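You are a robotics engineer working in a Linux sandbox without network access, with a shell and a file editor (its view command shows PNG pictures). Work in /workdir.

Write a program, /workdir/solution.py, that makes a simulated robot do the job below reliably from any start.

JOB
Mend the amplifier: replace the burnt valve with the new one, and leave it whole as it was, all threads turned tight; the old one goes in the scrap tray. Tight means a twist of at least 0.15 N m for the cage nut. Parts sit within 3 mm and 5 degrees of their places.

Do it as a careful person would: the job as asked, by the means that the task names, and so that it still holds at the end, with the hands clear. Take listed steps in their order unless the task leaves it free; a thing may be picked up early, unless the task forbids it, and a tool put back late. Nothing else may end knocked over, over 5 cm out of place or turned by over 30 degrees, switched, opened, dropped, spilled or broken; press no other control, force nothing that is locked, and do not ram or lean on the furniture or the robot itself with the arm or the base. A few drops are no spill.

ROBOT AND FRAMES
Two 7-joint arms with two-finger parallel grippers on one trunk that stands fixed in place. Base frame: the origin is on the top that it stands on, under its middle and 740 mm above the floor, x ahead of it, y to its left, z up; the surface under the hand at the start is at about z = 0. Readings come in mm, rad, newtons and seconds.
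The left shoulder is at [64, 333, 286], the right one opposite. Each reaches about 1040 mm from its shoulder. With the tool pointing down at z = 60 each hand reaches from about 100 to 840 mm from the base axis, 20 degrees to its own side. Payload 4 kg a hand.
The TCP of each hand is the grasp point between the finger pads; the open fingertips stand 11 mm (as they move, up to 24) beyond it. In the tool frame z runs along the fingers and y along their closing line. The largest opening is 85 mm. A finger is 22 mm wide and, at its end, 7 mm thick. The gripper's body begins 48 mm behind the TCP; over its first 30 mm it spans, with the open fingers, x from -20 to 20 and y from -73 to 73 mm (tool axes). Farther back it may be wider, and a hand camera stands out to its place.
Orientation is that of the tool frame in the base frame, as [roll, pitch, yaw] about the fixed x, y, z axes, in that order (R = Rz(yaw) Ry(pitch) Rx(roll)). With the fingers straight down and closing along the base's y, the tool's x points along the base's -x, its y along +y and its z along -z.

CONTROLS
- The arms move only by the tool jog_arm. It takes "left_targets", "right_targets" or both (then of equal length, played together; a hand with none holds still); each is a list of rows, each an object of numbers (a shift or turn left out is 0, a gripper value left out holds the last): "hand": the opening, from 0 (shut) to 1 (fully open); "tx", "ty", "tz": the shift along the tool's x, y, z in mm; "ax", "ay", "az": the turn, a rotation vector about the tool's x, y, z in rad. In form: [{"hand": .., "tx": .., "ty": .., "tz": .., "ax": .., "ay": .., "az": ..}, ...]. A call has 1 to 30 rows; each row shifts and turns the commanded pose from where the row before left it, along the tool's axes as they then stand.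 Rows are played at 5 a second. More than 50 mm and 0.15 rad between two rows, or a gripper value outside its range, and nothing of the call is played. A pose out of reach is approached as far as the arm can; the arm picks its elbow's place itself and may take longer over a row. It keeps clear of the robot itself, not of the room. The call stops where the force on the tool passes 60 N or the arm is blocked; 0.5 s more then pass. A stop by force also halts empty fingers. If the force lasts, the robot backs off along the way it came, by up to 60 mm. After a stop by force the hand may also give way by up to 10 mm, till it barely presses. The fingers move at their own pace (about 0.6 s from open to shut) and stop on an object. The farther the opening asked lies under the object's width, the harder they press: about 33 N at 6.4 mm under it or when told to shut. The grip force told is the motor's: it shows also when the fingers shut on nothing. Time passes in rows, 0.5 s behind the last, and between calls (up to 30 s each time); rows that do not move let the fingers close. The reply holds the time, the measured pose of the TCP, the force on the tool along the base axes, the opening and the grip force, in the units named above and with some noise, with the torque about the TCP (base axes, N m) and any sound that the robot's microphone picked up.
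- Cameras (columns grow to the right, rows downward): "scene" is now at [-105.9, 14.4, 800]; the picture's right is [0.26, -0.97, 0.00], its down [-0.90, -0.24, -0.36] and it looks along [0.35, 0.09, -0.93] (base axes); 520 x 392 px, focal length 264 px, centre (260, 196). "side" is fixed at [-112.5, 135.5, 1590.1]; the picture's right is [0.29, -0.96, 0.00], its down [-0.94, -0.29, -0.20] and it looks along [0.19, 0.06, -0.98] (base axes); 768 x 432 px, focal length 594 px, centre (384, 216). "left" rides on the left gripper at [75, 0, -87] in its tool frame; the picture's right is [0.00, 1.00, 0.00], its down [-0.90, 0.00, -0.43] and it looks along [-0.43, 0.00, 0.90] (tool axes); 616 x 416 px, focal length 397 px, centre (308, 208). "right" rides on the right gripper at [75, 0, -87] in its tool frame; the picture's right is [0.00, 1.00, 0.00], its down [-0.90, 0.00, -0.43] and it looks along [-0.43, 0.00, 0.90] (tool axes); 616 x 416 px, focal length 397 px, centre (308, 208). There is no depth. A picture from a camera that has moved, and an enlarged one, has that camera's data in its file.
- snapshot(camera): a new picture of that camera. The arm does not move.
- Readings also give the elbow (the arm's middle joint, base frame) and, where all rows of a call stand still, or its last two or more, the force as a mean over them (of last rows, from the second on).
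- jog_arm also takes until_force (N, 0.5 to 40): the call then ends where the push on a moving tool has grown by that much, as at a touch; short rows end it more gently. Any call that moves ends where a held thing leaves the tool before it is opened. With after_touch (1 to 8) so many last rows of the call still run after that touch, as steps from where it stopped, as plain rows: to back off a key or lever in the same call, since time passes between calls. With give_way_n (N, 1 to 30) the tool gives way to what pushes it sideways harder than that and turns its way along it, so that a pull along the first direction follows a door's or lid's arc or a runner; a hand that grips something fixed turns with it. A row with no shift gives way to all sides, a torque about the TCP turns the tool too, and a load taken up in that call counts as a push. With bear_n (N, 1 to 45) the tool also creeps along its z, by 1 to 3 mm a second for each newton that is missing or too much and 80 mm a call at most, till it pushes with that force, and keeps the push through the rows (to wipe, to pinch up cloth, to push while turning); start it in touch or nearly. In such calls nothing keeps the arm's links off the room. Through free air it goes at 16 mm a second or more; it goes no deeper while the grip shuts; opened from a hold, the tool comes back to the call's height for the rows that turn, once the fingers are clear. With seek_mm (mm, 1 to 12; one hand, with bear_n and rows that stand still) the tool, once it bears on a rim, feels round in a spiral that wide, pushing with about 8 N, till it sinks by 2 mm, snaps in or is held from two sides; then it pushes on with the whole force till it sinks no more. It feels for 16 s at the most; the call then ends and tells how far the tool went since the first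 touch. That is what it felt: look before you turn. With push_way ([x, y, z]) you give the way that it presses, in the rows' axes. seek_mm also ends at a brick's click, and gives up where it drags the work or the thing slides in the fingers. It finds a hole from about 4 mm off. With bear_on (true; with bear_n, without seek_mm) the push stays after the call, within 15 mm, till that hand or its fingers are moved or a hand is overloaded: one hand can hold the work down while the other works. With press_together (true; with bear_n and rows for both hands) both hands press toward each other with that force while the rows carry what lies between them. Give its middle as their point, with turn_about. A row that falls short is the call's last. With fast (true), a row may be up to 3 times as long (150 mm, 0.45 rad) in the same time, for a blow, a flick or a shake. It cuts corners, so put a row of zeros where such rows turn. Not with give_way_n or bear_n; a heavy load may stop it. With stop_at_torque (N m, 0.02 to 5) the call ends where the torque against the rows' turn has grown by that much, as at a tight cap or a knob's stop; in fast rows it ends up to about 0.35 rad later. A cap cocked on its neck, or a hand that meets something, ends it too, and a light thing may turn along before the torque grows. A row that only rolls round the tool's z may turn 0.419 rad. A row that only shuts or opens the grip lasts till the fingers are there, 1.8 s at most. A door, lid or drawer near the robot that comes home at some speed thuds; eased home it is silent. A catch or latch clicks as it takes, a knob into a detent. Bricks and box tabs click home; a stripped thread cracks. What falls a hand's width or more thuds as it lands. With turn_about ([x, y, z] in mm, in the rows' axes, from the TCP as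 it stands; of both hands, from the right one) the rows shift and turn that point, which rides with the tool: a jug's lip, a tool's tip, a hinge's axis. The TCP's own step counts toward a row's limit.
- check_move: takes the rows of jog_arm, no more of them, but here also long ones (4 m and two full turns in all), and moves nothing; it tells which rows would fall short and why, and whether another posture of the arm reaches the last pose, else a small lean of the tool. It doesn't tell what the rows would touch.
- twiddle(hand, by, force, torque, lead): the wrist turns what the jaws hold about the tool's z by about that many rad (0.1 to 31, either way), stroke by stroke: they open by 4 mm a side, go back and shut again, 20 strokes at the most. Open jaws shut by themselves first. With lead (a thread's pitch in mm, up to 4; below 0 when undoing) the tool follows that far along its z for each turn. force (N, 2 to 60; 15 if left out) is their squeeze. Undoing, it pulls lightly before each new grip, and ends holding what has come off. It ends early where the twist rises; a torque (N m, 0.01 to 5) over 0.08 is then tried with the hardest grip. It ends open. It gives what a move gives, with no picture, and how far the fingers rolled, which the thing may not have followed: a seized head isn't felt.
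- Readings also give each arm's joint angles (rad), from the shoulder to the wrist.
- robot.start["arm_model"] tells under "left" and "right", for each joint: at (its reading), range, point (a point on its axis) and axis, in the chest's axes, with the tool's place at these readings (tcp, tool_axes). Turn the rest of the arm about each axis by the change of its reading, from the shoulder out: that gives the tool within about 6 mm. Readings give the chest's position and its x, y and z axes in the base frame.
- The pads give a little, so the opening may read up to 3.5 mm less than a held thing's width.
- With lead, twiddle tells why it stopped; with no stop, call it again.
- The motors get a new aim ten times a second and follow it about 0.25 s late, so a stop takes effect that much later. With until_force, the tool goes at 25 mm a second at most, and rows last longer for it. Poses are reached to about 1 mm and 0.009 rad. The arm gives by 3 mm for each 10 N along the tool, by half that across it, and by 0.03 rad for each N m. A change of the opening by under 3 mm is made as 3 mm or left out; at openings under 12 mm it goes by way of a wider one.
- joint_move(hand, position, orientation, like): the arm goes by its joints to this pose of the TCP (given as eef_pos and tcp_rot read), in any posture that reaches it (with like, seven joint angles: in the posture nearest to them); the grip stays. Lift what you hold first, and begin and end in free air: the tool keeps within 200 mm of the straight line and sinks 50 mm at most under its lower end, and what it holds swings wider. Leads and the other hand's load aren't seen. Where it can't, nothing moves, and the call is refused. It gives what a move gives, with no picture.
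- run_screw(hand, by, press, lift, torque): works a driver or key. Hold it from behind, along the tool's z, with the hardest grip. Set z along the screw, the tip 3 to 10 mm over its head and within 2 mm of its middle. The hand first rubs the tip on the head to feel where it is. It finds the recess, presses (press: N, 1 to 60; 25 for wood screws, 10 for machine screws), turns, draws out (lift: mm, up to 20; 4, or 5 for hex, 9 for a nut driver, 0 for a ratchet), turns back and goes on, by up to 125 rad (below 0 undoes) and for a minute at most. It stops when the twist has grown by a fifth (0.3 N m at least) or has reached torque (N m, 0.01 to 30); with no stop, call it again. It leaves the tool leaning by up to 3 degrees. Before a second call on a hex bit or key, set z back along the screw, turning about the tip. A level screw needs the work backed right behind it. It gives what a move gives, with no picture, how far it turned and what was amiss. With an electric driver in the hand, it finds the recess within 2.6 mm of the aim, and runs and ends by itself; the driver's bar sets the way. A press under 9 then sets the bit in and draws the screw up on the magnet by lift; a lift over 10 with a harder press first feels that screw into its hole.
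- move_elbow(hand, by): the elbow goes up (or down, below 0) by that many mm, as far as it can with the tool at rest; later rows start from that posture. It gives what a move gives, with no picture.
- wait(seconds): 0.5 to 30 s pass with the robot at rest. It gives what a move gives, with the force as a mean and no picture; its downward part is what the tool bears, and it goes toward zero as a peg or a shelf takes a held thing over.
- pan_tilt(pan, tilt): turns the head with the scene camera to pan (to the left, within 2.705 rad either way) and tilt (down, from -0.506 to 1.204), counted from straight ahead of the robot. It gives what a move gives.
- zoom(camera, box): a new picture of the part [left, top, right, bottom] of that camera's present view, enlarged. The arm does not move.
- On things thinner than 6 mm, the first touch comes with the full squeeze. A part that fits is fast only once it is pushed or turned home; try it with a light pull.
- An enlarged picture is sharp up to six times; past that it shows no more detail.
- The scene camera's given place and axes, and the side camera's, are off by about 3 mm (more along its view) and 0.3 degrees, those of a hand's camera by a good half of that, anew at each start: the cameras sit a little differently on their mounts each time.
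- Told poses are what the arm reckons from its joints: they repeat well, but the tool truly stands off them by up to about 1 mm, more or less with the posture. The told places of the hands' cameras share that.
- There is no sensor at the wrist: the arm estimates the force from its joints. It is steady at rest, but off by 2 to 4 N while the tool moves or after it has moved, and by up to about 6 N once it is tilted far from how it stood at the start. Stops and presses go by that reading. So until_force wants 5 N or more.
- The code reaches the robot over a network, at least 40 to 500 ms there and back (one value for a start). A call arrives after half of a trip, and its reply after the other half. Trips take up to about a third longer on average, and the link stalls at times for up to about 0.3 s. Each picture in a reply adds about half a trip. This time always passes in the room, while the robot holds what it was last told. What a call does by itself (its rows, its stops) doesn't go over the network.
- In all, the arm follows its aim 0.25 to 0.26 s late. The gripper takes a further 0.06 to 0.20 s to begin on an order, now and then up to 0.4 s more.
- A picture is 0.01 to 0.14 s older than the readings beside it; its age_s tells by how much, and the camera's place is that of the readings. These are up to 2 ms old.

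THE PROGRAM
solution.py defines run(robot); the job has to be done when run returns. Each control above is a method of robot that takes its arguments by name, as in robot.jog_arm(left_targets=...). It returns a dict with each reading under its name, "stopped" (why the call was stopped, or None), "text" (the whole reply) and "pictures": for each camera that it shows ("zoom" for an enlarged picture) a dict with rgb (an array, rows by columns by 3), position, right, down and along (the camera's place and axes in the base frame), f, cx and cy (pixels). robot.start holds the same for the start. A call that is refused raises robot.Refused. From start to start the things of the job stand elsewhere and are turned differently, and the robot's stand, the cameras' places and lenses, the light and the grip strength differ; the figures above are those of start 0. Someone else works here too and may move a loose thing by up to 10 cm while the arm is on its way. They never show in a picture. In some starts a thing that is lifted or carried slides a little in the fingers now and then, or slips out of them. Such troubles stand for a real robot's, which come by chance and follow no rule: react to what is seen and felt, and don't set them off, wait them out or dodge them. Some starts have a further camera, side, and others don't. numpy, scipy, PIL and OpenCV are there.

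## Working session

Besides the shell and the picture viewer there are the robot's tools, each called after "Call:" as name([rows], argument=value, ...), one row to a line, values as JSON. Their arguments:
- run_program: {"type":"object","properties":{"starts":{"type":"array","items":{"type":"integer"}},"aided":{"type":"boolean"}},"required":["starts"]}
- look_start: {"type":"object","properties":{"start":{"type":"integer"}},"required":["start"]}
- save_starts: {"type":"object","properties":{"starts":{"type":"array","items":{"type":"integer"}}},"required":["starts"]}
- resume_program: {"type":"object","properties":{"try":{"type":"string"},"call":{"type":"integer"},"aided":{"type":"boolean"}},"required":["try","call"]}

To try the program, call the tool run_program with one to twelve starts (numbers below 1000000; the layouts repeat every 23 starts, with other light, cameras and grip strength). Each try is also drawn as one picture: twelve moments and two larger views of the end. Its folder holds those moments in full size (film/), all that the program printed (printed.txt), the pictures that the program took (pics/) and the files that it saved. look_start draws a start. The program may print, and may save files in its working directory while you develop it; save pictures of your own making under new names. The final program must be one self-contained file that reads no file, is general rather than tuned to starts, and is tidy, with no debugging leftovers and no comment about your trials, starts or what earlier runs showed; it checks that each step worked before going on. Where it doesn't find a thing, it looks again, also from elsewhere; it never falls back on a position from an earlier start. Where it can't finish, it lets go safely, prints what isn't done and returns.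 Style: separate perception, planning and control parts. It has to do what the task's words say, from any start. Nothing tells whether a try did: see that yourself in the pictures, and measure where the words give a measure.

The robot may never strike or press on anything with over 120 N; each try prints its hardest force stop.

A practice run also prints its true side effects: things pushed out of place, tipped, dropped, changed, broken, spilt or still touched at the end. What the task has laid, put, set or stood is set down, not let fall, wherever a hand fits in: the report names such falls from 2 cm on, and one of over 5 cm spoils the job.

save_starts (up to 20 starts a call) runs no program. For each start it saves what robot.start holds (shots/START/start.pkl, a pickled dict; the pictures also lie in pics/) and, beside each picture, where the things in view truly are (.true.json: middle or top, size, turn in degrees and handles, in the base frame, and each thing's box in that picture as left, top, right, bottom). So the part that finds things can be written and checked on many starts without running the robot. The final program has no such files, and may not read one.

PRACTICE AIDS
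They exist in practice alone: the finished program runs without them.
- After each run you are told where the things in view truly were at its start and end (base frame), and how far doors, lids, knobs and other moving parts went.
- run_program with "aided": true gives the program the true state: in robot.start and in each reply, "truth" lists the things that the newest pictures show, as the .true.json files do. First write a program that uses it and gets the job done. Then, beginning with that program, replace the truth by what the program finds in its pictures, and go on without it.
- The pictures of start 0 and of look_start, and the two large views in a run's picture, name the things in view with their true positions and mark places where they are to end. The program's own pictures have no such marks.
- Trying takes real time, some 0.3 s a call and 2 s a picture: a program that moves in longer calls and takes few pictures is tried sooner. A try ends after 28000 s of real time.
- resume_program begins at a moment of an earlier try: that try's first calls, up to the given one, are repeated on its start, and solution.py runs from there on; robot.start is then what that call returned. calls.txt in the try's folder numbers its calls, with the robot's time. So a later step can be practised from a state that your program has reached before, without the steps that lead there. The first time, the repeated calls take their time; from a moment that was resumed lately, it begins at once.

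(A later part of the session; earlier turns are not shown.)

```bash
cd /workdir/dev; ls; cat build.sh; wc -l src/*; grep -n "def amplifier_moved" -A45 src/*.py
```

```text
build.sh
cal.json
core.py
crops.py
e1.py
e10.py
e11.py
e12.py
e13.py
e14.py
e15.py
e16.py
e17.py
e18.py
e2.py
e3.py
e4.py
e5.py
e6.py
e7.py
e8.py
e9.py
ends_051.png
f058.png
f233.png
f237.png
false_053.png
false_left.png
feat.pkl
final.py
geo.py
kin.py
layouts.json
layouts.pkl
lg.sh
lib0.py
mk237.py
mont.py
old
per.py
probes.py
q.py
recs.pkl
recs.png
seg.sh
slip.sh
slips.sh
src
stats.py
sub.py
t1.py
t10.py
t2.py
t20.py
t21.py
t22.py
t23.py
t24.py
t25.py
t26.py
t27.py
t28.py
t29.py
t3.py
t30.py
t4.py
t40.py
t41.py
t42.py
t43.py
t5.py
t50.py
t51.py
t52.py
t53.py
t54.py
t55.py
t56.py
t57.py
t58.py
t59.py
t6.py
t60.py
t61.py
t62.py
t63.py
t64.py
t65.py
t66.py
t67.py
t68.py
t69.py
t7.py
t70.py
t71.py
t72.py
t73.py
t74.py
t75.py
t76.py
t8.py
t9.py
tests
ts.sh
tum.pkl
util.py
v70.png
v73.png
v74.png
verify.py
waits_051.png
x1.py
xs.py
#!/bin/sh
cd /workdir/dev
cat src/a_head.py src/b_perception.py src/c_planning.py > per.py
cat src/[a-e]_*.py > final.py
if [ "$1" = final ]; then cp final.py ../solution.py; elif [ -n "$1" ]; then cat final.py src/z_dev.py tests/$1.py > ../solution.py; else cat final.py src/z_dev.py > ../solution.py; fi
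python3 -m pyflakes final.py 2>/dev/null; python3 -c "import ast;ast.parse(open('/workdir/solution.py').read())"; wc -l final.py
  298 src/a_head.py
  373 src/b_perception.py
  338 src/c_planning.py
  190 src/d_arm.py
  699 src/e_job.py
   85 src/z_dev.py
 1983 total
src/e_job.py:119:    def amplifier_moved(self, view):
src/e_job.py-120-        """Check the amplifier's pose in a picture, and correct it if it is clearly another."""
src/e_job.py-121-        fit = locate(view, chassis_shape, self.amplifier, 8, 2)
src/e_job.py-122-        if fit.support < 0.38:
src/e_job.py-123-            fit = locate(view, chassis_shape, self.amplifier, 120, 25)
src/e_job.py-124-        moved = fit.support > 0.5 and (apart(fit.pose, self.amplifier) > 2.5
src/e_job.py-125-                                       or abs(fit.pose[3] - self.amplifier[3]) > 1.2)
src/e_job.py-126-        if moved:
src/e_job.py-127-            self.amplifier = fit.pose
src/e_job.py-128-        return moved
src/e_job.py-129-
src/e_job.py-130-    def hover(self, thing, foot):
src/e_job.py-131-        """Go over a part's home, as high as when its foot is held at `foot`. Returns the picture from there."""
src/e_job.py-132-        kind = thing.kind
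src/e_job.py-133-        for _ in range(4):
src/e_job.py-134-            home = self.home(thing)
src/e_job.py-135-            if self.held:
src/e_job.py-136-                self.carry([*home[:2], foot], working_yaw(kind, home, self.slant))
src/e_job.py-137-            else:
src/e_job.py-138-                self.arm.travel([*home[:2], foot + kind.grip], [working_yaw(kind, home)], opening=kind.opening)
src/e_job.py-139-            view = self.look()
src/e_job.py-140-            if not self.amplifier_moved(view):
src/e_job.py-141-                return view
src/e_job.py-142-        raise Unfinished("the amplifier does not stay in place")
src/e_job.py-143-
src/e_job.py-144-    def height_in_place(self, thing, view):
src/e_job.py-145-        """How far above its home a part is seen to be; None if it is not seen there."""
src/e_job.py-146-        kind = thing.kind
src/e_job.py-147-        fit = locate_height(view, kind.shape, self.home(thing), 3, kind.rim - kind.home + 1)
src/e_job.py-148-        seen = fit.support >= {NUT: 1.0, CAGE: 1.1}.get(kind, 0.7) * kind.support
src/e_job.py-149-        return fit.pose[2] - kind.home if seen else None
src/e_job.py-150-
src/e_job.py-151-    def seen_in_place(self, thing, radius):
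src/e_job.py-152-        """Correct a thing's pose by a new picture. Returns whether it is seen within a radius of it."""
src/e_job.py-153-        swing = 15 if thing.lean == 90 else 0 if thing.kind.round else 2 + radius / 3
src/e_job.py-154-        fit = locate(self.look(), thing.shape, thing.pose, radius, swing)
src/e_job.py-155-        seen = fit.support >= 0.85 * thing.kind.support
src/e_job.py-156-        if seen:
src/e_job.py-157-            thing.pose = fit.pose
src/e_job.py-158-        return seen
src/e_job.py-159-
src/e_job.py-160-    def go_to_look(self, poses):
src/e_job.py-161-        """Take the open hand to each of the poses that it can reach, in turn."""
src/e_job.py-162-        for *place, yaw in poses:
src/e_job.py-163-            if self.arm.can_follow(self.arm.way_to(place, [yaw])):
src/e_job.py-164-                self.arm.travel(place, [yaw], opening=FULL_OPENING)
```

```bash
cd /workdir/dev; sed -n 1,360p src/e_job.py
```

```text
# ======================================================================================================
# Control: the job
# ======================================================================================================

LOOKOUTS = (([300, -60, 430], -0.1), ([270, -300, 400], 0.15), ([290, 30, 430], -0.35))   # hand and head
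NUT_TORQUE = 0.25
PRESS_LIMIT = 48.0


class Job:
    def __init__(self, robot):
        self.robot = robot
        self.arm = Arm(robot, "right")
        self.mount = np.zeros(6)
        self.amplifier = self.free = None
        self.cage, self.clamp = Thing(CAGE, offset=0), Thing(CLAMP, offset=0)
        self.parts = [Thing(NUT, offset=-STUD), Thing(NUT, offset=STUD), self.cage,
                      Thing(CAP, offset=-PIN), Thing(CAP, offset=PIN), self.clamp]
        self.tray, self.burnt_valve, self.new_valve = Thing(TRAY), Thing(VALVE), Thing(VALVE)
        self.loose = []         # things that are neither in the amplifier nor in the hand
        self.strays = []        # those of them that have fallen and could not be fetched so far
        self.held = None
        self.lever = None       # from the TCP to the held thing's middle, in the tool's frame
        self.twist = 0.0        # the held thing's yaw less the hand's
        self.slant = 0.0        # the hand's tilt at which the held thing is level

    def steps(self):
        """Each step is its wording, an action and its arguments. The action may return steps to do next."""
        return ([("find the amplifier, the new valve and the tray", self.prepare)]
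                + [(f"take off a {part.kind.name}", self.take_off, part) for part in self.parts]
                + [("put the burnt valve in the scrap tray", self.scrap_burnt_valve),
                   ("pick up what has fallen into the amplifier", self.gather),
                   ("plug in the new valve", self.put_in, self.new_valve)]
                + [(f"put back a {part.kind.name}", self.put_back, part) for part in self.parts[::-1]])

    def home(self, thing):
        return home_pose(self.amplifier, thing.kind, thing.offset)

    def boxes(self, but=None):
        closed = self.cage not in self.loose and self.cage is not self.held
        things = [box for thing in self.loose if thing is not but for box in boxes_of(thing)]
        return surroundings(self.free) + amplifier_boxes(self.amplifier, closed) + things

    def free_spots(self, thing):
        """Places on the table for a thing, other than those chosen so far."""
        taken = [Box(part.spot, part.kind.size) for part in {thing, *self.parts} if part.spot is not None]
        return parking_poses(thing.kind, self.free, self.boxes(but=thing) + taken)

    def choose_spot(self, thing):
        spots = self.free_spots(thing)
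        if not spots:
            raise Unfinished(f"there is no room on the table for the {thing.kind.name}")
        thing.spot = spots[0]

    # ---- Looking ----

    def look(self):
        return View(self.robot.snapshot(camera="right")["pictures"]["right"], self.mount)

    def zoom(self, view, place):
        pixel, half = view.project(place[:3]), 80 / view.mm_per_pixel(place)
        corner = np.clip(pixel - half, 0, np.maximum(view.size - 2 * half, 0))
        box = np.minimum([corner, corner + 2 * half], view.size).astype(int).ravel().tolist()
        return View(self.robot.zoom(camera="right", box=box)["pictures"]["zoom"], self.mount)

    def look_from_head(self, lookout):
        place, pan = lookout
        self.arm.travel(place, [120], height=place[2])
        self.robot.pan_tilt(pan=pan, tilt=1.2)
        return View(self.robot.snapshot(camera="scene")["pictures"]["scene"])

    def look_over_amplifier(self):
        self.arm.travel(shifted(self.amplifier, 35, z=290)[:3], self.amplifier[3:], opening=FULL_OPENING)
        return self.look()

    def prepare(self):
        left = Arm(self.robot, "left")
        for arm in (left, self.arm):
            arm.move([min(arm.aim[0], 300), *arm.aim[1:]])
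        left.swing_to_rest()
        if not any(self.survey(self.look_from_head(lookout)) and self.measure_amplifier() for lookout in LOOKOUTS):
            raise Unfinished("the amplifier, the valve stand or the tray was not found")
        self.find(self.new_valve, radius=45)
        for part in sorted(self.parts, key=lambda part: -part.kind.size[0]):
            part.pose = self.home(part)
            self.choose_spot(part)

    def survey(self, view):
        amplifier = find_by_colour(view, AMPLIFIER, is_dark, 130, 180)
        tray = find_by_colour(view, TRAY, is_orange, 20, 90)
        stand = find_by_colour(view, STAND, is_wood, 22, 90)
        if amplifier is None or tray is None or stand is None:
            return False
        self.amplifier, self.free = amplifier, free_table(view)
        self.tray.pose, self.new_valve.pose = tray, stand + [0, 0, IN_STAND, 0]
        self.loose = [self.tray, Thing(STAND, stand), self.new_valve]
        return True

    def measure_amplifier(self):
        """Look at both nuts from several sides. That fixes the amplifier's pose and the camera's mount."""
        fit = locate(self.look_over_amplifier(), closed_cage_shape, self.amplifier, 25, 5)
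        if fit.support < 0.3:
            return False
        sightings, places = [], [home_pose(fit.pose, NUT, offset) for offset in (STUD, -STUD)]
        for index, place in enumerate(places):
            low, high = stroke_range(place)
            for z, yaw in ((265, working_yaw(NUT, place)), (245, high), (218, low)):
                self.arm.travel([*place[:2], z], [yaw], opening=FULL_OPENING if z > 230 else 55)
                view = self.look()
                nut = locate(view, nut_shape, place, 8)
                if nut.support < 0.45:
                    return False
                bore = refine(view, bore_shape, nut.pose, [3, 3, 0, 0]).pose
                sightings.append((view.picture, index, view.project(bore[:3] + [0, 0, 15])))
        self.mount, (first, second) = calibrate(sightings, [place[:2] for place in places])
        self.amplifier = np.array([*(first + second) / 2, 0, bearing(first - second)])
        return abs(apart(first, second) - 2 * STUD) < 1.5

    def amplifier_moved(self, view):
        """Check the amplifier's pose in a picture, and correct it if it is clearly another."""
        fit = locate(view, chassis_shape, self.amplifier, 8, 2)
        if fit.support < 0.38:
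            fit = locate(view, chassis_shape, self.amplifier, 120, 25)
        moved = fit.support > 0.5 and (apart(fit.pose, self.amplifier) > 2.5
                                       or abs(fit.pose[3] - self.amplifier[3]) > 1.2)
        if moved:
            self.amplifier = fit.pose
        return moved

    def hover(self, thing, foot):
        """Go over a part's home, as high as when its foot is held at `foot`. Returns the picture from there."""
        kind = thing.kind
        for _ in range(4):
            home = self.home(thing)
            if self.held:
                self.carry([*home[:2], foot], working_yaw(kind, home, self.slant))
            else:
                self.arm.travel([*home[:2], foot + kind.grip], [working_yaw(kind, home)], opening=kind.opening)
            view = self.look()
            if not self.amplifier_moved(view):
                return view
        raise Unfinished("the amplifier does not stay in place")

    def height_in_place(self, thing, view):
        """How far above its home a part is seen to be; None if it is not seen there."""
        kind = thing.kind
        fit = locate_height(view, kind.shape, self.home(thing), 3, kind.rim - kind.home + 1)
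        seen = fit.support >= {NUT: 1.0, CAGE: 1.1}.get(kind, 0.7) * kind.support
        return fit.pose[2] - kind.home if seen else None

    def seen_in_place(self, thing, radius):
        """Correct a thing's pose by a new picture. Returns whether it is seen within a radius of it."""
        swing = 15 if thing.lean == 90 else 0 if thing.kind.round else 2 + radius / 3
        fit = locate(self.look(), thing.shape, thing.pose, radius, swing)
        seen = fit.support >= 0.85 * thing.kind.support
        if seen:
            thing.pose = fit.pose
        return seen

    def go_to_look(self, poses):
        """Take the open hand to each of the poses that it can reach, in turn."""
        for *place, yaw in poses:
            if self.arm.can_follow(self.arm.way_to(place, [yaw])):
                self.arm.travel(place, [yaw], opening=FULL_OPENING)
                yield True

    def is_credible(self, thing, fit):
        """Whether a fit is a good one, and not that of another part."""
        others = [Box(part.pose if part in self.loose else self.home(part), (20, 20, 15)) for part in self.parts
                  if part is not thing and part.kind.round]
        if thing.kind is VALVE:
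            others = [Box(self.amplifier, (2 * SOCKET + 30, 30, DECK)), Box(self.tray.pose, TRAY.size)
                      if thing is self.new_valve else Box(self.new_valve.pose, VALVE.size)]
        place = fit.pose[:3] * [1, 1, 0]
        return fit.support >= thing.kind.support and all(distance_to(other, place) > 0 for other in others)

    def identify(self, thing):
        """Look at a thing from close by, from several sides if need be, and take its pose and lean."""
        boxes = self.boxes(but=thing)
        for _ in self.go_to_look(viewpoints(thing, boxes)[:3]):
            view, guesses = self.look(), []
            if thing.kind in (NUT, CAP):
                guesses = resting_places(view, view.project(thing.pose[:3] + [0, 0, 10]), boxes)
            fit, lean = max((recognise(view, thing.kind, guess, 20) for guess in guesses or [thing.pose]),
                            key=lambda option: option[0].merit)
            if self.is_credible(thing, fit):
                thing.pose, thing.lean = fit.pose, lean
                return True
        return False

    def sightings(self, thing):
        """The fits and leans with which a new picture seems to show a thing, the surest first."""
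        kind, view, boxes = thing.kind, self.look(), self.boxes(but=thing)
        if kind.round:
            radius = kind.size[2] / 2 + 4
            places = [place for pixel in small_things(view, kind.size[0])
                      for place in resting_places(view, pixel, boxes) if self.is_credible(thing, Fit(place, 1, 0))]
            options = [recognise(self.zoom(view, place), kind, place, radius)
                       for place in likeliest(view, kind, places, radius)]
        else:
            options = [recognise(view, kind, np.append(view.meets(view.centre, 0), 90), 150, least=0.55)]
        return sorted((option for option in options if self.is_credible(thing, option[0])),
                      key=lambda option: -option[0].support)[:2]

    def find(self, thing, radius=12):
        """Look for a loose thing where it was last, and then all over the table."""
        if thing.lean == 0 and any(self.go_to_look(viewpoints(thing, self.boxes(but=thing)))):
            if self.seen_in_place(thing, radius):
                return
        elif thing.kind.round and self.identify(thing) and (thing.lean != 90 or self.identify(thing)):
            return
        last = thing.pose
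        for _ in self.go_to_look(search_stations(thing)):
            for fit, thing.lean in self.sightings(thing):
                thing.pose = fit.pose
                if self.identify(thing) or (thing.tumbled and fit.support > 0.82):
                    return
            self.arm.unwind()
        thing.pose, thing.lean = last, None
        raise Lost(f"the {thing.kind.name} was not found")

    # ---- Holding ----

    def held_pose(self):
        foot = self.arm.position + self.arm.axes @ self.lever - self.held.middle
        return np.append(foot, self.arm.yaw + self.twist)

    def note_hold(self, pose):
        self.lever = self.arm.axes.T @ (pose[:3] + self.held.middle - self.arm.position)
        self.twist = nearest_angle(pose[3] - self.arm.yaw, 0, 360 if self.held.lean else 180)

    def watch_hold(self, view):
        """See how far the held part has slid in the fingers."""
        fit = locate_held(view, self.held, self.held_pose(), self.arm.yaw)
        if fit.support >= 0.8 * self.held.kind.support:
            self.note_hold(fit.pose)

    def check_hold(self, valve):
        """A valve that has slid far down in the fingers as it was lifted is put back, to be taken anew."""
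        foot = self.held_pose()[2]
        self.watch_hold(self.look())
        if self.held_pose()[2] < foot - 10 or self.arm.width < self.arm.held_width - 1:
            self.arm.feel(self.tcp_height(valve.pose[2] - 5))
            self.arm.grip(VALVE.opening)
            self.arm.rise(40, step=15)
            raise Dropped

    def tcp_height(self, foot):
        """The TCP's height at which the held part's foot is at this one."""
        return foot + self.arm.position[2] - self.held_pose()[2]

    def way_to_carry(self, foot, yaw):
        """Waypoints that bring the held part's foot to a place. It is kept low, so that it can't fall far."""
        arm, kind = self.arm, self.held.kind
        hang = self.held.middle - attitude(yaw, self.slant) @ self.lever
        if (self.slant or arm.angles[1]) and kind is not CAGE:
            return arm.way_to(foot[:3] + hang, [yaw, self.slant], max(CRUISE, 212 + hang[2]))
        if abs(heading(arm.yaw + self.twist)[0]) > 0.5 or abs(yaw - arm.yaw) > 60:
            length, _, height = kind.size
            kind = replace(kind, size=(length, length, height))     # as it turns, it sweeps a disc
        points = low_route(arm.position, foot[:3] + hang, kind, hang[2], self.boxes())
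        return [*np.column_stack([points, np.linspace([arm.angles[0], 0], [yaw, 0], len(points))]), foot[:3] + hang]

    def carry(self, foot, yaw):
        self.arm.move(*self.way_to_carry(foot, yaw), step=40)

    def bring(self, pose):
        """Move the held part to a pose close by."""
        now = self.held_pose()
        turn = None if self.held.kind.round else self.arm.yaw + nearest_angle(pose[3] - now[3], 0)
        self.arm.settle(self.arm.position + pose[:3] - now[:3], turn)

    def take_hold(self, thing, width):
        """Shut the fingers. Returns whether the thing, of this width, is between them."""
        opening = self.arm.width
        self.arm.grip(0)
        if abs(self.arm.width - width) > (10 if width == ASKEW_WIDTH else 5 if thing.tumbled else 2.5):
            self.arm.grip(opening)
            return False
        self.held, self.arm.held_width, self.slant = thing, self.arm.width, self.arm.angles[1]
        self.note_hold(thing.pose)
        return True

    def let_go(self, opening):
        self.arm.unload()
        self.held = None
        self.arm.grip(opening)

    def descend_on(self, thing, yaw=None):
        """Lower the open hand round a thing. Returns whether it got deep enough."""
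        goal = grasp_point(thing, *self.arm.angles[:2])
        self.arm.settle(goal + [0, 0, 30], yaw)
        if self.arm.feel(goal[2], force=8, step=5) and self.arm.feel(goal[2], force=8):
            if not thing.toppled or self.arm.position[2] > goal[2] + SHALLOW:
                return False
            goal[2] = self.arm.position[2] + 4
        self.arm.settle(goal, yaw)
        return True

    def reach_for(self, thing, failed):
        """Bring the open hand over a loose thing, for the best grasp that the arm can do. Returns that grasp."""
        for grasp in grasps(thing, self.boxes(but=thing), failed)[:60]:
            tcp = grasp_point(thing, grasp.yaw, grasp.tilt)
            wary = grasp.gap <= ROOMY or thing.tumbled
            hover = [*tcp[:2], max(tcp[2] + 35, CRUISE * wary)]
            way = self.arm.way_to(hover, [grasp.yaw, grasp.tilt])
            if self.arm.can_follow(way + [tcp]):
                self.arm.move(*way, opening=grasp.opening)
                if wary:
                    self.arm.settle(hover)
                    self.arm.feel(tcp[2] + 35, force=10, step=10)
                return grasp
        raise Unreachable(f"the {thing.kind.name} lies where the hand cannot get at it")

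    def under_hand(self, thing, radius):
        """Whether a thing is seen in its place, or cannot be made out there from so close."""
        if thing.lean and thing.kind not in (NUT, CAP):
            return True
        hidden = not in_sight(thing, self.arm.position, self.arm.angles, self.boxes(but=thing))
        return self.seen_in_place(thing, radius) or hidden

    def grasp_loose(self, thing, grasp):
        """Take a thing that lies under the open hand, and lift it. Returns whether that worked."""
        arrived = self.arm.position[2] < grasp_point(thing, grasp.yaw, grasp.tilt)[2] + 39
        if arrived and self.under_hand(thing, 12):
            any_yaw = thing.kind.round and thing.lean != 90 or grasp.width == ASKEW_WIDTH
            yaw = None if any_yaw else nearest_angle(thing.pose[3], grasp.yaw, 90)
            if self.descend_on(thing, yaw) and self.under_hand(thing, 3) and self.take_hold(thing, grasp.width):
                if self.under_hand(thing, 3) or thing.lean or not thing.kind.round:
                    self.note_hold(thing.pose)
                    self.loose.remove(thing)
                    if thing.toppled:
                        self.arm.lift_loosely(140)
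                    else:
                        self.arm.rise(30 - min(thing.pose[2], 0), step=10)
                    return True
                self.let_go(grasp.opening)
        self.arm.rise(60, step=20)
        return False

    def pick_up(self, thing):
        """Get a loose thing upright into the hand. One that has fallen over is turned, set down and taken anew."""
        failed = []
        for _ in range(10):
            self.arm.unwind()
            last = thing.pose
            self.find(thing)
            if apart(last, thing.pose) > 10:
                failed.clear()
            grasp = self.reach_for(thing, failed)
            if not self.grasp_loose(thing, grasp):
                failed.append(grasp)
                thing.lean = thing.lean or None
                continue
            found = replace(thing)
            thing.lean, self.slant = grasp.lean_after, grasp.tilt_after
            makeshift = found.tumbled or by_ends(found, grasp.yaw) or (self.slant and thing.kind is not VALVE)
            if not thing.lean and not makeshift:
                return
            self.set_right(thing, found, grasp)
```

```bash
cd /workdir/dev; sed -n 360,699p src/e_job.py
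```

```text
            self.set_right(thing, found, grasp)
            failed.clear()
        raise Unreachable(f"the {thing.kind.name} could not be picked up")

    def set_right(self, thing, found, grasp):
        """Set the held thing down so that the next grasp is a better one."""
        for thing.spot in [thing.spot] * (thing.spot is not None) + self.free_spots(thing):
            for yaw, after in placings(replace(found, spot=thing.spot), grasp, self.boxes()):
                if self.arm.can_follow(self.way_to_carry(thing.spot, yaw)):
                    self.twist = after.pose[3] - yaw
                    self.set_down(thing, yaw)
                    thing.lean = None if thing.kind.round else 0
                    return
        raise Unfinished(f"the {thing.kind.name} could not be set upright")

    def set_down(self, thing, yaw=90):
        """Set the held thing on the table, at its spot or at another one if something is there."""
        for _ in range(4):
            self.carry(thing.spot[:3] + [0, 0, 30], yaw)
            self.watch_hold(self.look())
            lowest = min(self.tcp_height(-8), 40)       # a part that hangs askew touches late
            if self.arm.feel(lowest) and self.held_pose()[2] > 4:
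                self.arm.feel(lowest)
                self.watch_hold(self.look())
            if self.held_pose()[2] < 8:
                thing.pose = self.held_pose() * [1, 1, 0, 1]
                self.let_go(max(self.arm.width + 12, 0 if thing.lean else thing.kind.opening))
                self.loose.append(thing)
                self.arm.rise(40, step=15)
                return True
            self.arm.rise(30, step=10)
            self.choose_spot(thing)
        raise Unfinished(f"the {thing.kind.name} could not be set down")

    def note_drop(self, thing):
        """After a slip, see whether the part has landed on its seat; otherwise it is loose somewhere below."""
        last, self.held = self.held_pose() if self.held else self.home(thing), None
        level = level_under(last, broad(self.boxes(but=thing))) if thing.kind in (NUT, CAP) else 0
        thing.pose, thing.lean = np.array([*last[:2], level, last[3]]), None
        self.loose += [thing] * (thing not in self.loose)
        if apart(last, self.home(thing)) < 70:
            height = self.height_in_place(thing, self.hover(thing, max(thing.kind.rim + 45, last[2])))
            if height is not None:
                thing.pose, thing.lean = self.home(thing) + [0, 0, height, 0], 0
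                self.loose.remove(thing)

    def fetch(self, thing):
        """Get a thing into the hand, from the table or from its place in the amplifier."""
        if thing in self.loose:
            self.pick_up(thing)
        else:
            self.arm.unwind()
            (self.unscrew if thing.kind is NUT else self.pull_out)(thing)
        if thing.kind is VALVE and abs(self.slant - self.arm.angles[1]) < 1:
            self.check_hold(thing)

    def deliver(self, thing, put_down):
        """Do `put_down` with the thing in the hand, fetching it first, and again if it slips out."""
        for _ in range(5):
            try:
                if not self.held:
                    self.fetch(thing)
                if put_down(thing):
                    return
                if thing.kind is not VALVE:
                    self.set_down(thing)
            except Dropped:
                self.note_drop(thing)
        raise Unfinished(f"the {thing.kind.name} could not be put in its place")

    # ---- Taking apart ----

    def grasp_in_place(self, thing, yaw=None):
        kind, foot = thing.kind, thing.pose[2]
        for _ in range(3):
            self.hover(thing, foot + 40)
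            thing.pose = self.home(thing) + [0, 0, foot - kind.home, 0]
            if yaw is not None:
                self.arm.move([*self.arm.aim, yaw])
            if self.descend_on(thing, None if kind.round else thing.pose[3]) and self.take_hold(thing, kind.width):
                return
            self.arm.rise(40, step=15)
        raise Unfinished(f"the {kind.name} could not be gripped")

    def pull_out(self, thing):
        """Draw a part straight up off its seat, slowly while that holds it back."""
        self.grasp_in_place(thing)
        start = self.arm.position[2]
        while self.arm.position[2] < start + 8 or self.arm.push < -8:
            if self.arm.push < -PRESS_LIMIT or self.arm.aim[2] > start + 40:
                self.arm.rise(GIVE * self.arm.push, step=2)
                self.let_go(thing.kind.opening)
                raise Unfinished(f"the {thing.kind.name} does not come off")
            self.arm.rise(2.5)
        self.arm.rise(25, step=10)

    def unscrew(self, nut):
        """Turn a nut up, half a turn a stroke, until a light pull takes it off."""
        self.grasp_in_place(nut, stroke_range(self.home(nut))[0])
        self.held = self.arm.held_width = None
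        for batch, strokes in enumerate((round(13 - 2 * (nut.pose[2] - NUT.home)), 2, 2, 4, 6)):
            for count in range(strokes):
                self.arm.stroke(-1, 21 if count else 15, sink=0 if batch else -0.5)
                if count < strokes - 1:
                    self.arm.stroke(1, 34)
            height = self.arm.position[2]
            nut.pose[2] = height - NUT.grip
            if self.take_hold(nut, NUT.width) and not self.arm.feel(height + 14, force=7, step=2):
                return
            self.arm.settle([*nut.pose[:2], height])
            self.let_go(34)
            if strokes > 0:
                self.arm.stroke(1, 34)
        raise Unfinished("the cage nut does not come off")

    def park(self, part):
        self.deliver(part, self.set_down)
        if not self.seen_in_place(part, 6):
            part.lean = None
            self.find(part)

    def take_off(self, part):
        """Take a part off and park it. If it falls into a tight corner, it waits there until more is clear."""
        try:
            self.park(part)
        except (Lost, Unreachable) as reason:
            if not part.kind.round and (isinstance(reason, Lost) or part.pose[2] > 1):
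                raise       # it may be lying over the valves
            self.strays.append(part)

    def gather(self):
        strays, self.strays = self.strays, []
        for part in strays:
            self.take_off(part)

    def scrap_burnt_valve(self):
        valve = self.burnt_valve
        self.arm.unwind()
        valve.offset = find_burnt_side(self.look_over_amplifier(), self.amplifier)
        for offset in (-SOCKET, SOCKET):
            if valve.offset is None:
                valve.offset = find_burnt_side(self.hover(Thing(VALVE, offset=offset), 187), self.amplifier)
        if valve.offset is None:
            raise Unfinished("neither valve looks burnt")
        valve.pose, self.new_valve.offset = self.home(valve), valve.offset
        try:
            self.deliver(valve, self.lay_in_tray)
        except Unreachable:
            if distance_to(Box(self.tray.pose, TRAY.size), valve.pose[:3]) > 0:
                raise

    def tray_seen(self, radius, swing):
        fit = locate(self.look(), TRAY.shape, self.tray.pose, radius, swing)
        if fit.support >= TRAY.support:
            self.tray.pose = fit.pose
        return fit.support >= TRAY.support

    def go_over_tray(self):
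        """Go to where the camera sees the tray, and return a path into it that the arm can follow."""
        for lookout in LOOKOUTS:
            paths = tray_paths(self.tray.pose, self.boxes(but=self.tray)) or [tray_path(self.tray.pose[:2], 160)]
            first = paths[0][0]
            self.arm.travel([*first[:2], 290], [min(first[3], 140)])
            self.arm.move(first)
            if self.tray_seen(20, 8) or self.tray_seen(120, 45):
                for path in tray_paths(self.tray.pose, self.boxes(but=self.tray))[:20]:
                    if self.arm.can_follow(path):
                        return path
                raise Unfinished("the scrap tray is out of reach")
            self.arm.move([*first[:2], 290, 140, 0, 0])
            found = find_by_colour(self.look_from_head(lookout), TRAY, is_orange, 20, 90)
            self.tray.pose = self.tray.pose if found is None else found
        raise Unfinished("the scrap tray was not found")

    def lay_in_tray(self, _valve):
        for _ in range(4):
            above, tipped, near, down = self.go_over_tray()
            planned, lowest = self.tray.pose, down[2] - 20
            self.arm.move(above, tipped, near)
            landed = self.arm.feel(lowest)
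            if landed and self.arm.position[2] > 62:
                landed = self.arm.feel(lowest)
            if landed and self.arm.position[2] < 68 and self.tray_seen(10, 4) and apart(planned, self.tray.pose) < 15:
                self.let_go(VALVE.opening)
                self.arm.move(self.arm.aim - 30 * self.arm.aim_axes[:, 2] + [0, 0, 40], step=20)
            else:
                self.arm.rise(40, step=20)
            self.arm.move(tipped, above)
            inside = not self.held and is_dark(tray_floor(self.look(), self.tray.pose)).mean() > 0.06
            self.arm.move([*above[:2], 290, 140, 0, 0])
            if inside:
                return True
            if not self.held:
                raise Unfinished("the burnt valve is not seen in the scrap tray")
        raise Unfinished("the burnt valve could not be laid in the scrap tray")

    # ---- Putting together ----

    def enter(self, part):
        """Lower the held part onto its studs, pins or socket, feeling for them. Returns whether it is on."""
        kind = part.kind
        clear = {CAGE: 200, VALVE: 145}.get(kind, kind.rim + 25)
        view = self.hover(part, clear)
        self.watch_hold(view)
        home = self.home(part)
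        if kind is VALVE:
            socket = locate(view, socket_shape, home, 3)
            home = socket.pose if socket.support > 0.6 else home
        self.bring(np.array([*home[:2], clear, home[3]]))
        self.arm.feel(self.tcp_height(kind.rim + 8), force=8, step=5)
        self.arm.sounds.clear()
        for shift in probing_offsets(1.3 if kind is VALVE else 1.7):
            self.bring(np.array([*(home[:2] + shift), max(kind.rim, self.held_pose()[2]) + 5, home[3]]))
            touched = self.arm.feel(self.tcp_height(kind.home - 8), force=14 if kind is VALVE else 6, step=2)
            self.watch_hold(self.look())
            if touched and self.held_pose()[2] < kind.entered:
                return True
            self.arm.rise(max(kind.rim - self.held_pose()[2], 0) + 1, step=5)
        self.arm.rise(15, step=5)
        return False

    def press(self):
        """Push down until something snaps in or the force is as high as it should get."""
        spot = self.arm.position[:2]
        for _ in range(40):
            if self.arm.heard("snap") or self.arm.push > PRESS_LIMIT:
                break
            self.arm.move(self.arm.aim + [*0.6 * (spot - self.arm.position[:2]), -1.5])
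        return self.arm.heard("snap")

    def insert(self, part):
        """Put the held part in its place and make it fast. Returns False, still holding it, if it won't go on."""
        kind = part.kind
        if not self.enter(part):
            return False
        snapped = kind in (VALVE, CAP) and self.press()
        self.let_go(min(kind.opening, 42))
        self.arm.rise(35, step=15)
        if kind in (VALVE, CAP) and not snapped:
            self.push_home(part)
        if kind is NUT:
            self.screw_down(part)
        elif kind is not CAP:
            self.check_home(part)
        part.pose = self.home(part)
        return True

    def touch_top(self, part):
        """Lay the shut fingertips on a part. Returns how far above its home it is."""
        home = self.home(part)
        seated = home[2] + part.kind.size[2] + FINGERTIP
        self.arm.move([*home[:2], seated + 20, self.arm.angles[0], 0, 0])
        self.arm.grip(0)
        self.arm.settle([*home[:2], seated + 15])
        self.arm.feel(seated - 5, step=2)
        return self.arm.position[2] - seated

    def push_home(self, part):
        """Press on the top of a part that has not snapped in."""
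        done = abs(self.touch_top(part)) < 1.5 or self.press()
        self.arm.rise(35, step=5)
        if not done:
            raise Unfinished(f"the {part.kind.name} does not snap in")

    def check_home(self, part):
        """See that a part sits in its place; where the picture leaves a doubt, feel it."""
        height = self.height_in_place(part, self.look())
        if height is None or abs(height) > 1.5:
            height = self.touch_top(part)
            self.arm.rise(35, step=15)
        if abs(height) > 2.8:
            raise Unfinished(f"the {part.kind.name} does not sit in its place")

    def screw_down(self, nut):
        """Turn a nut that sits on its stud down, until it is both low and tight. In doubt it is tightened anew."""
        tight, allowance = False, 1.2
        for _ in range(8):
            self.arm.unwind()
            height = self.height_in_place(nut, self.hover(nut, NUT.home + 35))
            if height is None:
                raise Dropped
            if tight and height < allowance:
                return
            nut.pose = self.home(nut) + [0, 0, max(height - 0.5, 0), 0]
            low, high = stroke_range(nut.pose)
            self.arm.move([*self.arm.aim, low if tight else high])
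            if not self.descend_on(nut):
                continue
            if tight:
                self.arm.stroke(-1, 15)
                self.arm.grip(34)
                allowance = 2.0
            for _ in range(int((height - 0.8) / 0.5)):
                if self.arm.stroke(1, 21, 0.5, stop_at_torque=0.45):
                    break
                self.arm.stroke(-1, 34)
            tight = self.arm.tighten(NUT_TORQUE)
            self.arm.grip(NUT.opening)
            self.arm.rise(35, step=15)
        raise Unfinished("the cage nut does not get tight")

    def put_in(self, part):
        self.deliver(part, self.insert)

    def put_back(self, part):
        """Put a part back. If a nut falls into a tight corner, returns the steps that open the amplifier for it."""
        try:
            return self.put_in(part)
        except (Lost, Unreachable):
            if part.kind is not NUT:
                raise
        covers = [other for other in self.parts if other.kind in (NUT, CAGE) and other not in self.loose]
        return ([(f"take off a {other.kind.name} again", self.park, other) for other in covers]
                + [("pick up the fallen cage nut", self.park, part)]
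                + [(f"put back a {other.kind.name}", self.put_in, other) for other in [*covers[::-1], part]])

    def withdraw(self):
        """Set down what is still held, and take the hand away."""
        if self.held:
            self.choose_spot(self.held)
            self.set_down(self.held)
        place, yaw, _ = RESTS["right"]
        self.arm.travel(place, [yaw], height=290, opening=FULL_OPENING)


def run(robot):
    job = Job(robot)
    steps = job.steps()
    try:
        while steps:
            _, action, *arguments = steps[0]
            steps[:1] = action(*arguments) or []
    except (Unfinished, Dropped, robot.Refused) as reason:
        print(f"Stopped: {reason}. Not done: {'; '.join(step[0] for step in steps)}.")
    try:
        job.withdraw()
    except (Unfinished, Dropped, robot.Refused) as reason:
        print(f"The hand could not be withdrawn: {reason}.")
    if not steps:
        print("The amplifier is mended.")
```

```bash
cd /workdir/dev; cat src/a_head.py
```

```text
"""Replace the burnt valve of the amplifier with the new one.

The right arm takes off the cage nuts, the cage, the clamp caps and the clamp, lays the burnt valve in the
scrap tray, plugs in the new one and puts everything back. Lengths are in mm and angles in degrees. A pose
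is (x, y, z, yaw) in the base frame, z being the height of the thing's foot.
"""
from collections import namedtuple
from dataclasses import dataclass, replace
from functools import cached_property
from itertools import product

import cv2
import numpy as np
from scipy import ndimage
from scipy.optimize import least_squares
from scipy.spatial.transform import Rotation


class Unfinished(Exception):
    """A step cannot be done."""


class Lost(Unfinished):
    """A thing cannot be found."""


class Unreachable(Unfinished):
    """The hand cannot get at a thing where it lies."""


class Dropped(Exception):
    """A part has left the fingers, or has fallen off its seat."""


# ======================================================================================================
# Geometry of the parts
# ======================================================================================================

def heading(degrees):
    angle = np.radians(degrees)
    return np.stack([np.cos(angle), np.sin(angle)], -1)


def bearing(vector):
    return float(np.degrees(np.arctan2(vector[1], vector[0])))


def about_z(degrees):
    cos, sin = heading(degrees)
    return np.array([[cos, -sin, 0], [sin, cos, 0], [0, 0, 1]])


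def orientation(pose):
    """A thing's axes. After its yaw, the pose of a tumbled thing has a pitch and a roll."""
    return Rotation.from_euler("ZYX", [*pose[3:], 0, 0][:3], degrees=True).as_matrix()


def apart(first, second):
    """Horizontal distance."""
    return float(np.hypot(first[0] - second[0], first[1] - second[1]))


def nearest_angle(angle, wanted, period=180):
    return wanted + (angle - wanted + period / 2) % period - period / 2


def shifted(pose, x=0.0, y=0.0, z=0.0):
    """A pose moved along its own axes."""
    return pose + np.append(about_z(pose[3]) @ [x, y, z], 0)


# An edge is an array of samples, each a point and a tangent in the part's own frame. A shape is a function
# that gives the edges which a camera at `eye` (in that frame) sees.

def ring(radius, z, x=0.0, y=0.0, arc=(0, 360), count=36):
    way = heading(arc[0] + (arc[1] - arc[0]) * (np.arange(count) + 0.5) / count)
    return np.column_stack([[x, y] + radius * way, np.full(count, z), -way[:, 1], way[:, 0], np.zeros(count)])


def line(start, end, count):
    run = np.subtract(end, start)
    share = (np.arange(count)[:, None] + 0.5) / count
    return np.hstack([start + share * run, np.tile(run / np.linalg.norm(run), (count, 1))])


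def oblong(length, width, z, x=0.0, y=0.0, counts=(16, 10)):
    corners = [(x + a * length / 2, y + b * width / 2, z) for a, b in ((-1, -1), (1, -1), (1, 1), (-1, 1))]
    return np.vstack([line(corners[i], corners[(i + 1) % 4], counts[i % 2]) for i in range(4)])


def block(eye, size, z, spacing):
    """The edges that are seen of a block whose middle is at height z."""
    half, edges = np.divide(size, 2), []
    for axis, signs in product(range(3), product((-1, 1), repeat=2)):
        way, run = np.insert(signs, axis, 0), half * np.eye(3)[axis]
        if np.any((eye - [0, 0, z]) * way > half):
            middle = way * half + [0, 0, z]
            edges.append(line(middle - run, middle + run, max(2, int(size[axis] / spacing))))
    return np.vstack(edges)


def facing_arc(eye, radius, z, width, far=False):
    middle = bearing(eye) + 180 * far
    return ring(radius, z, arc=(middle - width / 2, middle + width / 2), count=20)


def flanks(eye, radius, low, high):
    side = radius * heading(bearing(eye) + 90)
    return np.vstack([line((*way, low), (*way, high), 4) for way in (side, -side)])


def dome(eye, radius, z):
    """The skyline of a half ball whose centre is at height z."""
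    sight = eye - [0, 0, z]
    distance = np.linalg.norm(sight)
    across = np.append(heading(bearing(eye) + 90), 0)
    axes = np.array([across, np.cross(sight / distance, across), sight / distance])
    arc = ring(radius * np.sqrt(1 - (radius / distance) ** 2), radius ** 2 / distance, arc=(0, 180), count=20)
    return np.hstack([arc[:, :3] @ axes + [0, 0, z], arc[:, 3:] @ axes])


def bore_shape(_eye):
    return [ring(3.15, 15)]


def nut_shape(eye):
    return bore_shape(eye) + [ring(12.05, 15)]


def cap_shape(eye):
    return [facing_arc(eye, 8.4, 0, 150), facing_arc(eye, 8.65, 16.6, 150, far=True), flanks(eye, 8.8, 2, 15)]


def clamp_shape(_eye):
    holes = ((3.5, 64), (3.5, -64), (11.4, 28), (11.4, -28))
    return [oblong(151.6, 34, 3, counts=(16, 6))] + [ring(radius, 3, x, count=12) for radius, x in holes]


def cage_shape(_eye):
    return [oblong(225.4, 67.6, 121, counts=(20, 8)), oblong(69, 8.8, 143.7, counts=(12, 6))]


def tumbled_cage_shape(eye):
    """The origin lies in the handle's bar."""
    return [block(eye, (226, 68, 121), -79, 14), block(eye, (70, 9, 9), 0, 5)]


def tumbled_clamp_shape(eye):
    """The origin lies in the handle."""
    return [edge - [0, 0, CLAMP.middle, 0, 0, 0] for edge in clamp_shape(eye)]


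def fallen_valve_shape(eye):
    sides = [flanks(eye, 15.4, 13, 32), flanks(eye, 14.6, 36, 56), flanks(eye, 14.6, 56, 76)]
    return sides + [facing_arc(eye, 15.4, 12, 150), facing_arc(eye, 14.6, 75.5, 150)[::2], dome(eye, 14.6, 75.5)]


def valve_shape(eye):
    return [facing_arc(eye, 15.45, 12, 130), facing_arc(eye, 12.95, 35.8, 170), dome(eye, 14.6, 75.5)]


def socket_shape(_eye):
    return [ring(18.05, 12), ring(3.8, 12, count=16)]


def stand_shape(_eye):
    return [oblong(119.6, 54, 22)]


def tray_shape(_eye):
    return [oblong(159, 118, 35)]


def chassis_shape(_eye):
    """The origin lies between the sockets, x runs along the row of studs and y toward the front."""
    deck = oblong(258.2, 177.4, 55, 0, -44.7, counts=(14, 10))
    capacitors = [ring(9.2, 104, x, -100.7, count=20) for x in (-18, 18)]
    transformers = [oblong(65.3, 29.2, 120.5, x, -96.9, counts=(8, 4)) for x in (-80, 80)]
    return [deck] + capacitors + transformers


def closed_cage_shape(eye):
    cage = [edge + [0, 0, 55, 0, 0, 0] for edge in cage_shape(eye)]
    return cage + [ring(12, 191, x, count=20) for x in (-STUD, STUD)]


def closed_amplifier_shape(eye):
    return chassis_shape(eye)[1:] + closed_cage_shape(eye)


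def cylinders(sections, bores):
    """The shape of a part made of cylinders (radius, low, high), with the mouths (radius, z) of its bore."""
    rims = [ring(radius, z, count=int(2.5 * radius)) for radius, *ends in sections for z in ends]
    rims += [ring(radius, z, count=16) for radius, z in bores]

    def shape(eye):
        edges = np.vstack(rims + [flanks(eye, *section) for section in sections])
        rays = edges[:, None, :3] + np.arange(1, 40, 1.5)[:, None] * eye / np.linalg.norm(eye)
        off_axis, z = np.hypot(rays[..., 0], rays[..., 1]), rays[..., 2]
        hidden = [(off_axis < radius - 0.1) & (z > low) & (z < high) for radius, low, high in sections]
        return [edges[~np.any(hidden, axis=(0, 2))]]

    return shape


def leaning(kind, upright, lean):
    """A round part's shape when it rests on the ground, leaning toward x."""
    turn = orientation([0, 0, 0, 0, lean])
    shift = [0, 0, kind.rest(lean)] - turn @ [0, 0, kind.middle]

    def shape(eye):
        edges = np.vstack(upright((eye - shift) @ turn))
        return [np.hstack([edges[:, :3] @ turn.T + shift, edges[:, 3:] @ turn.T])]

    return shape


STUD, PIN, SOCKET = 96.0, 64.0, 28.0    # their distances from the amplifier's origin


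@dataclass(frozen=True, eq=False)
class Kind:
    name: str
    shape: object
    size: tuple
    support: float          # share of its edges that a picture has to confirm
    grip: float = 0.0       # height of the TCP over its foot when it is held
    width: float = 0.0      # opening of the fingers shut on it
    opening: float = 0.0    # opening with which it is approached and left
    home: float = 0.0       # height of its foot when it is in place
    entered: float = 0.0    # its foot comes below this only if it has found its stud, pin or socket
    rim: float = 0.0        # height of its foot when it has missed them
    middle: float = 0.0     # height over its foot of the point about which it is thought to tip
    handle: float = 0.0     # length of its handle

    @property
    def round(self):
        return self.size[0] == self.size[1]

    def rest(self, lean):
        """The height of its middle over its pose."""
        return {90: self.size[0] / 2, 180: self.size[2] - self.middle}.get(lean, self.middle)


NUT = Kind("cage nut", nut_shape, (24.5, 24.5, 15), 0.6, 27, 23.8, 48, 176, 184, 188, 9.5)
CAGE = Kind("cage", cage_shape, (226, 68, 145), 0.5, 150, 8.8, 40, 55, 59, 70, 139.5, 70)
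CAP = Kind("clamp cap", cap_shape, (17, 17, 17.5), 0.7, 27, 16, 35, 146, 152, 157, 9)
CLAMP = Kind("clamp", clamp_shape, (152, 34, 22), 0.5, 30, 6.8, 28, 143, 146.5, 157, 13, 24)
VALVE = Kind("valve", valve_shape, (31, 31, 90), 0.65, 73, 29, 46, 57, 65.5, 69, 55)
STAND = Kind("valve stand", stand_shape, (120, 54, 22), 0.5)
TRAY = Kind("scrap tray", tray_shape, (160, 120, 35), 0.4)
AMPLIFIER = Kind("amplifier", closed_amplifier_shape, (260, 184, 200), 0.45)

IN_STAND = 10.0     # height of the new valve's foot in its stand
DECK = 55.0         # height of the amplifier's chassis

# The shapes of the round parts by their lean: 0 upright, 90 lying with the top toward x, 180 upside down.
POSTURES = {
    NUT: {lean: leaning(NUT, cylinders([(8.05, 0, 3.4), (12.25, 3.4, 15)], [(3.3, 0), (3.3, 15)]), lean)
          for lean in (0, 90, 180)},
    CAP: {lean: leaning(CAP, cylinders([(8.5, 0, 17.5)], [(2.6, 0)]), lean) for lean in (0, 90, 180)},
    VALVE: {0: valve_shape, 90: leaning(VALVE, fallen_valve_shape, 90)},
}

# For the long parts: their shape when they have tumbled, the length of its bright metal, and likely leans.
TUMBLES = {
    CAGE: (tumbled_cage_shape, CAGE.handle, [(0, roll) for roll in range(-90, 91, 15)]),
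    CLAMP: (tumbled_clamp_shape, CLAMP.size[0], list(product(range(-45, 46, 15), (-25, 0, 25)))),
}


@dataclass(eq=False)
class Thing:
    kind: Kind
    pose: np.ndarray = None
    lean: object = 0            # a key of POSTURES, or a long part's (pitch, roll); None while it is not known
    offset: float = None        # its place along the amplifier's row of studs
    spot: np.ndarray = None     # its place on the table while the amplifier is open

    @property
    def tumbled(self):
        return bool(self.lean) and not self.kind.round

    @property
    def toppled(self):
        """Whether it is the cage, leaning or lying on its long side."""
        return self.kind is CAGE and self.tumbled and abs(self.lean[1]) > max(20, abs(self.lean[0]))

    @property
    def shape(self):
        return POSTURES[self.kind][self.lean] if self.lean and self.kind.round else self.kind.shape

    @property
    def middle(self):
        """From its pose up to its middle."""
        return np.array([0, 0, self.kind.rest(self.lean)])
```

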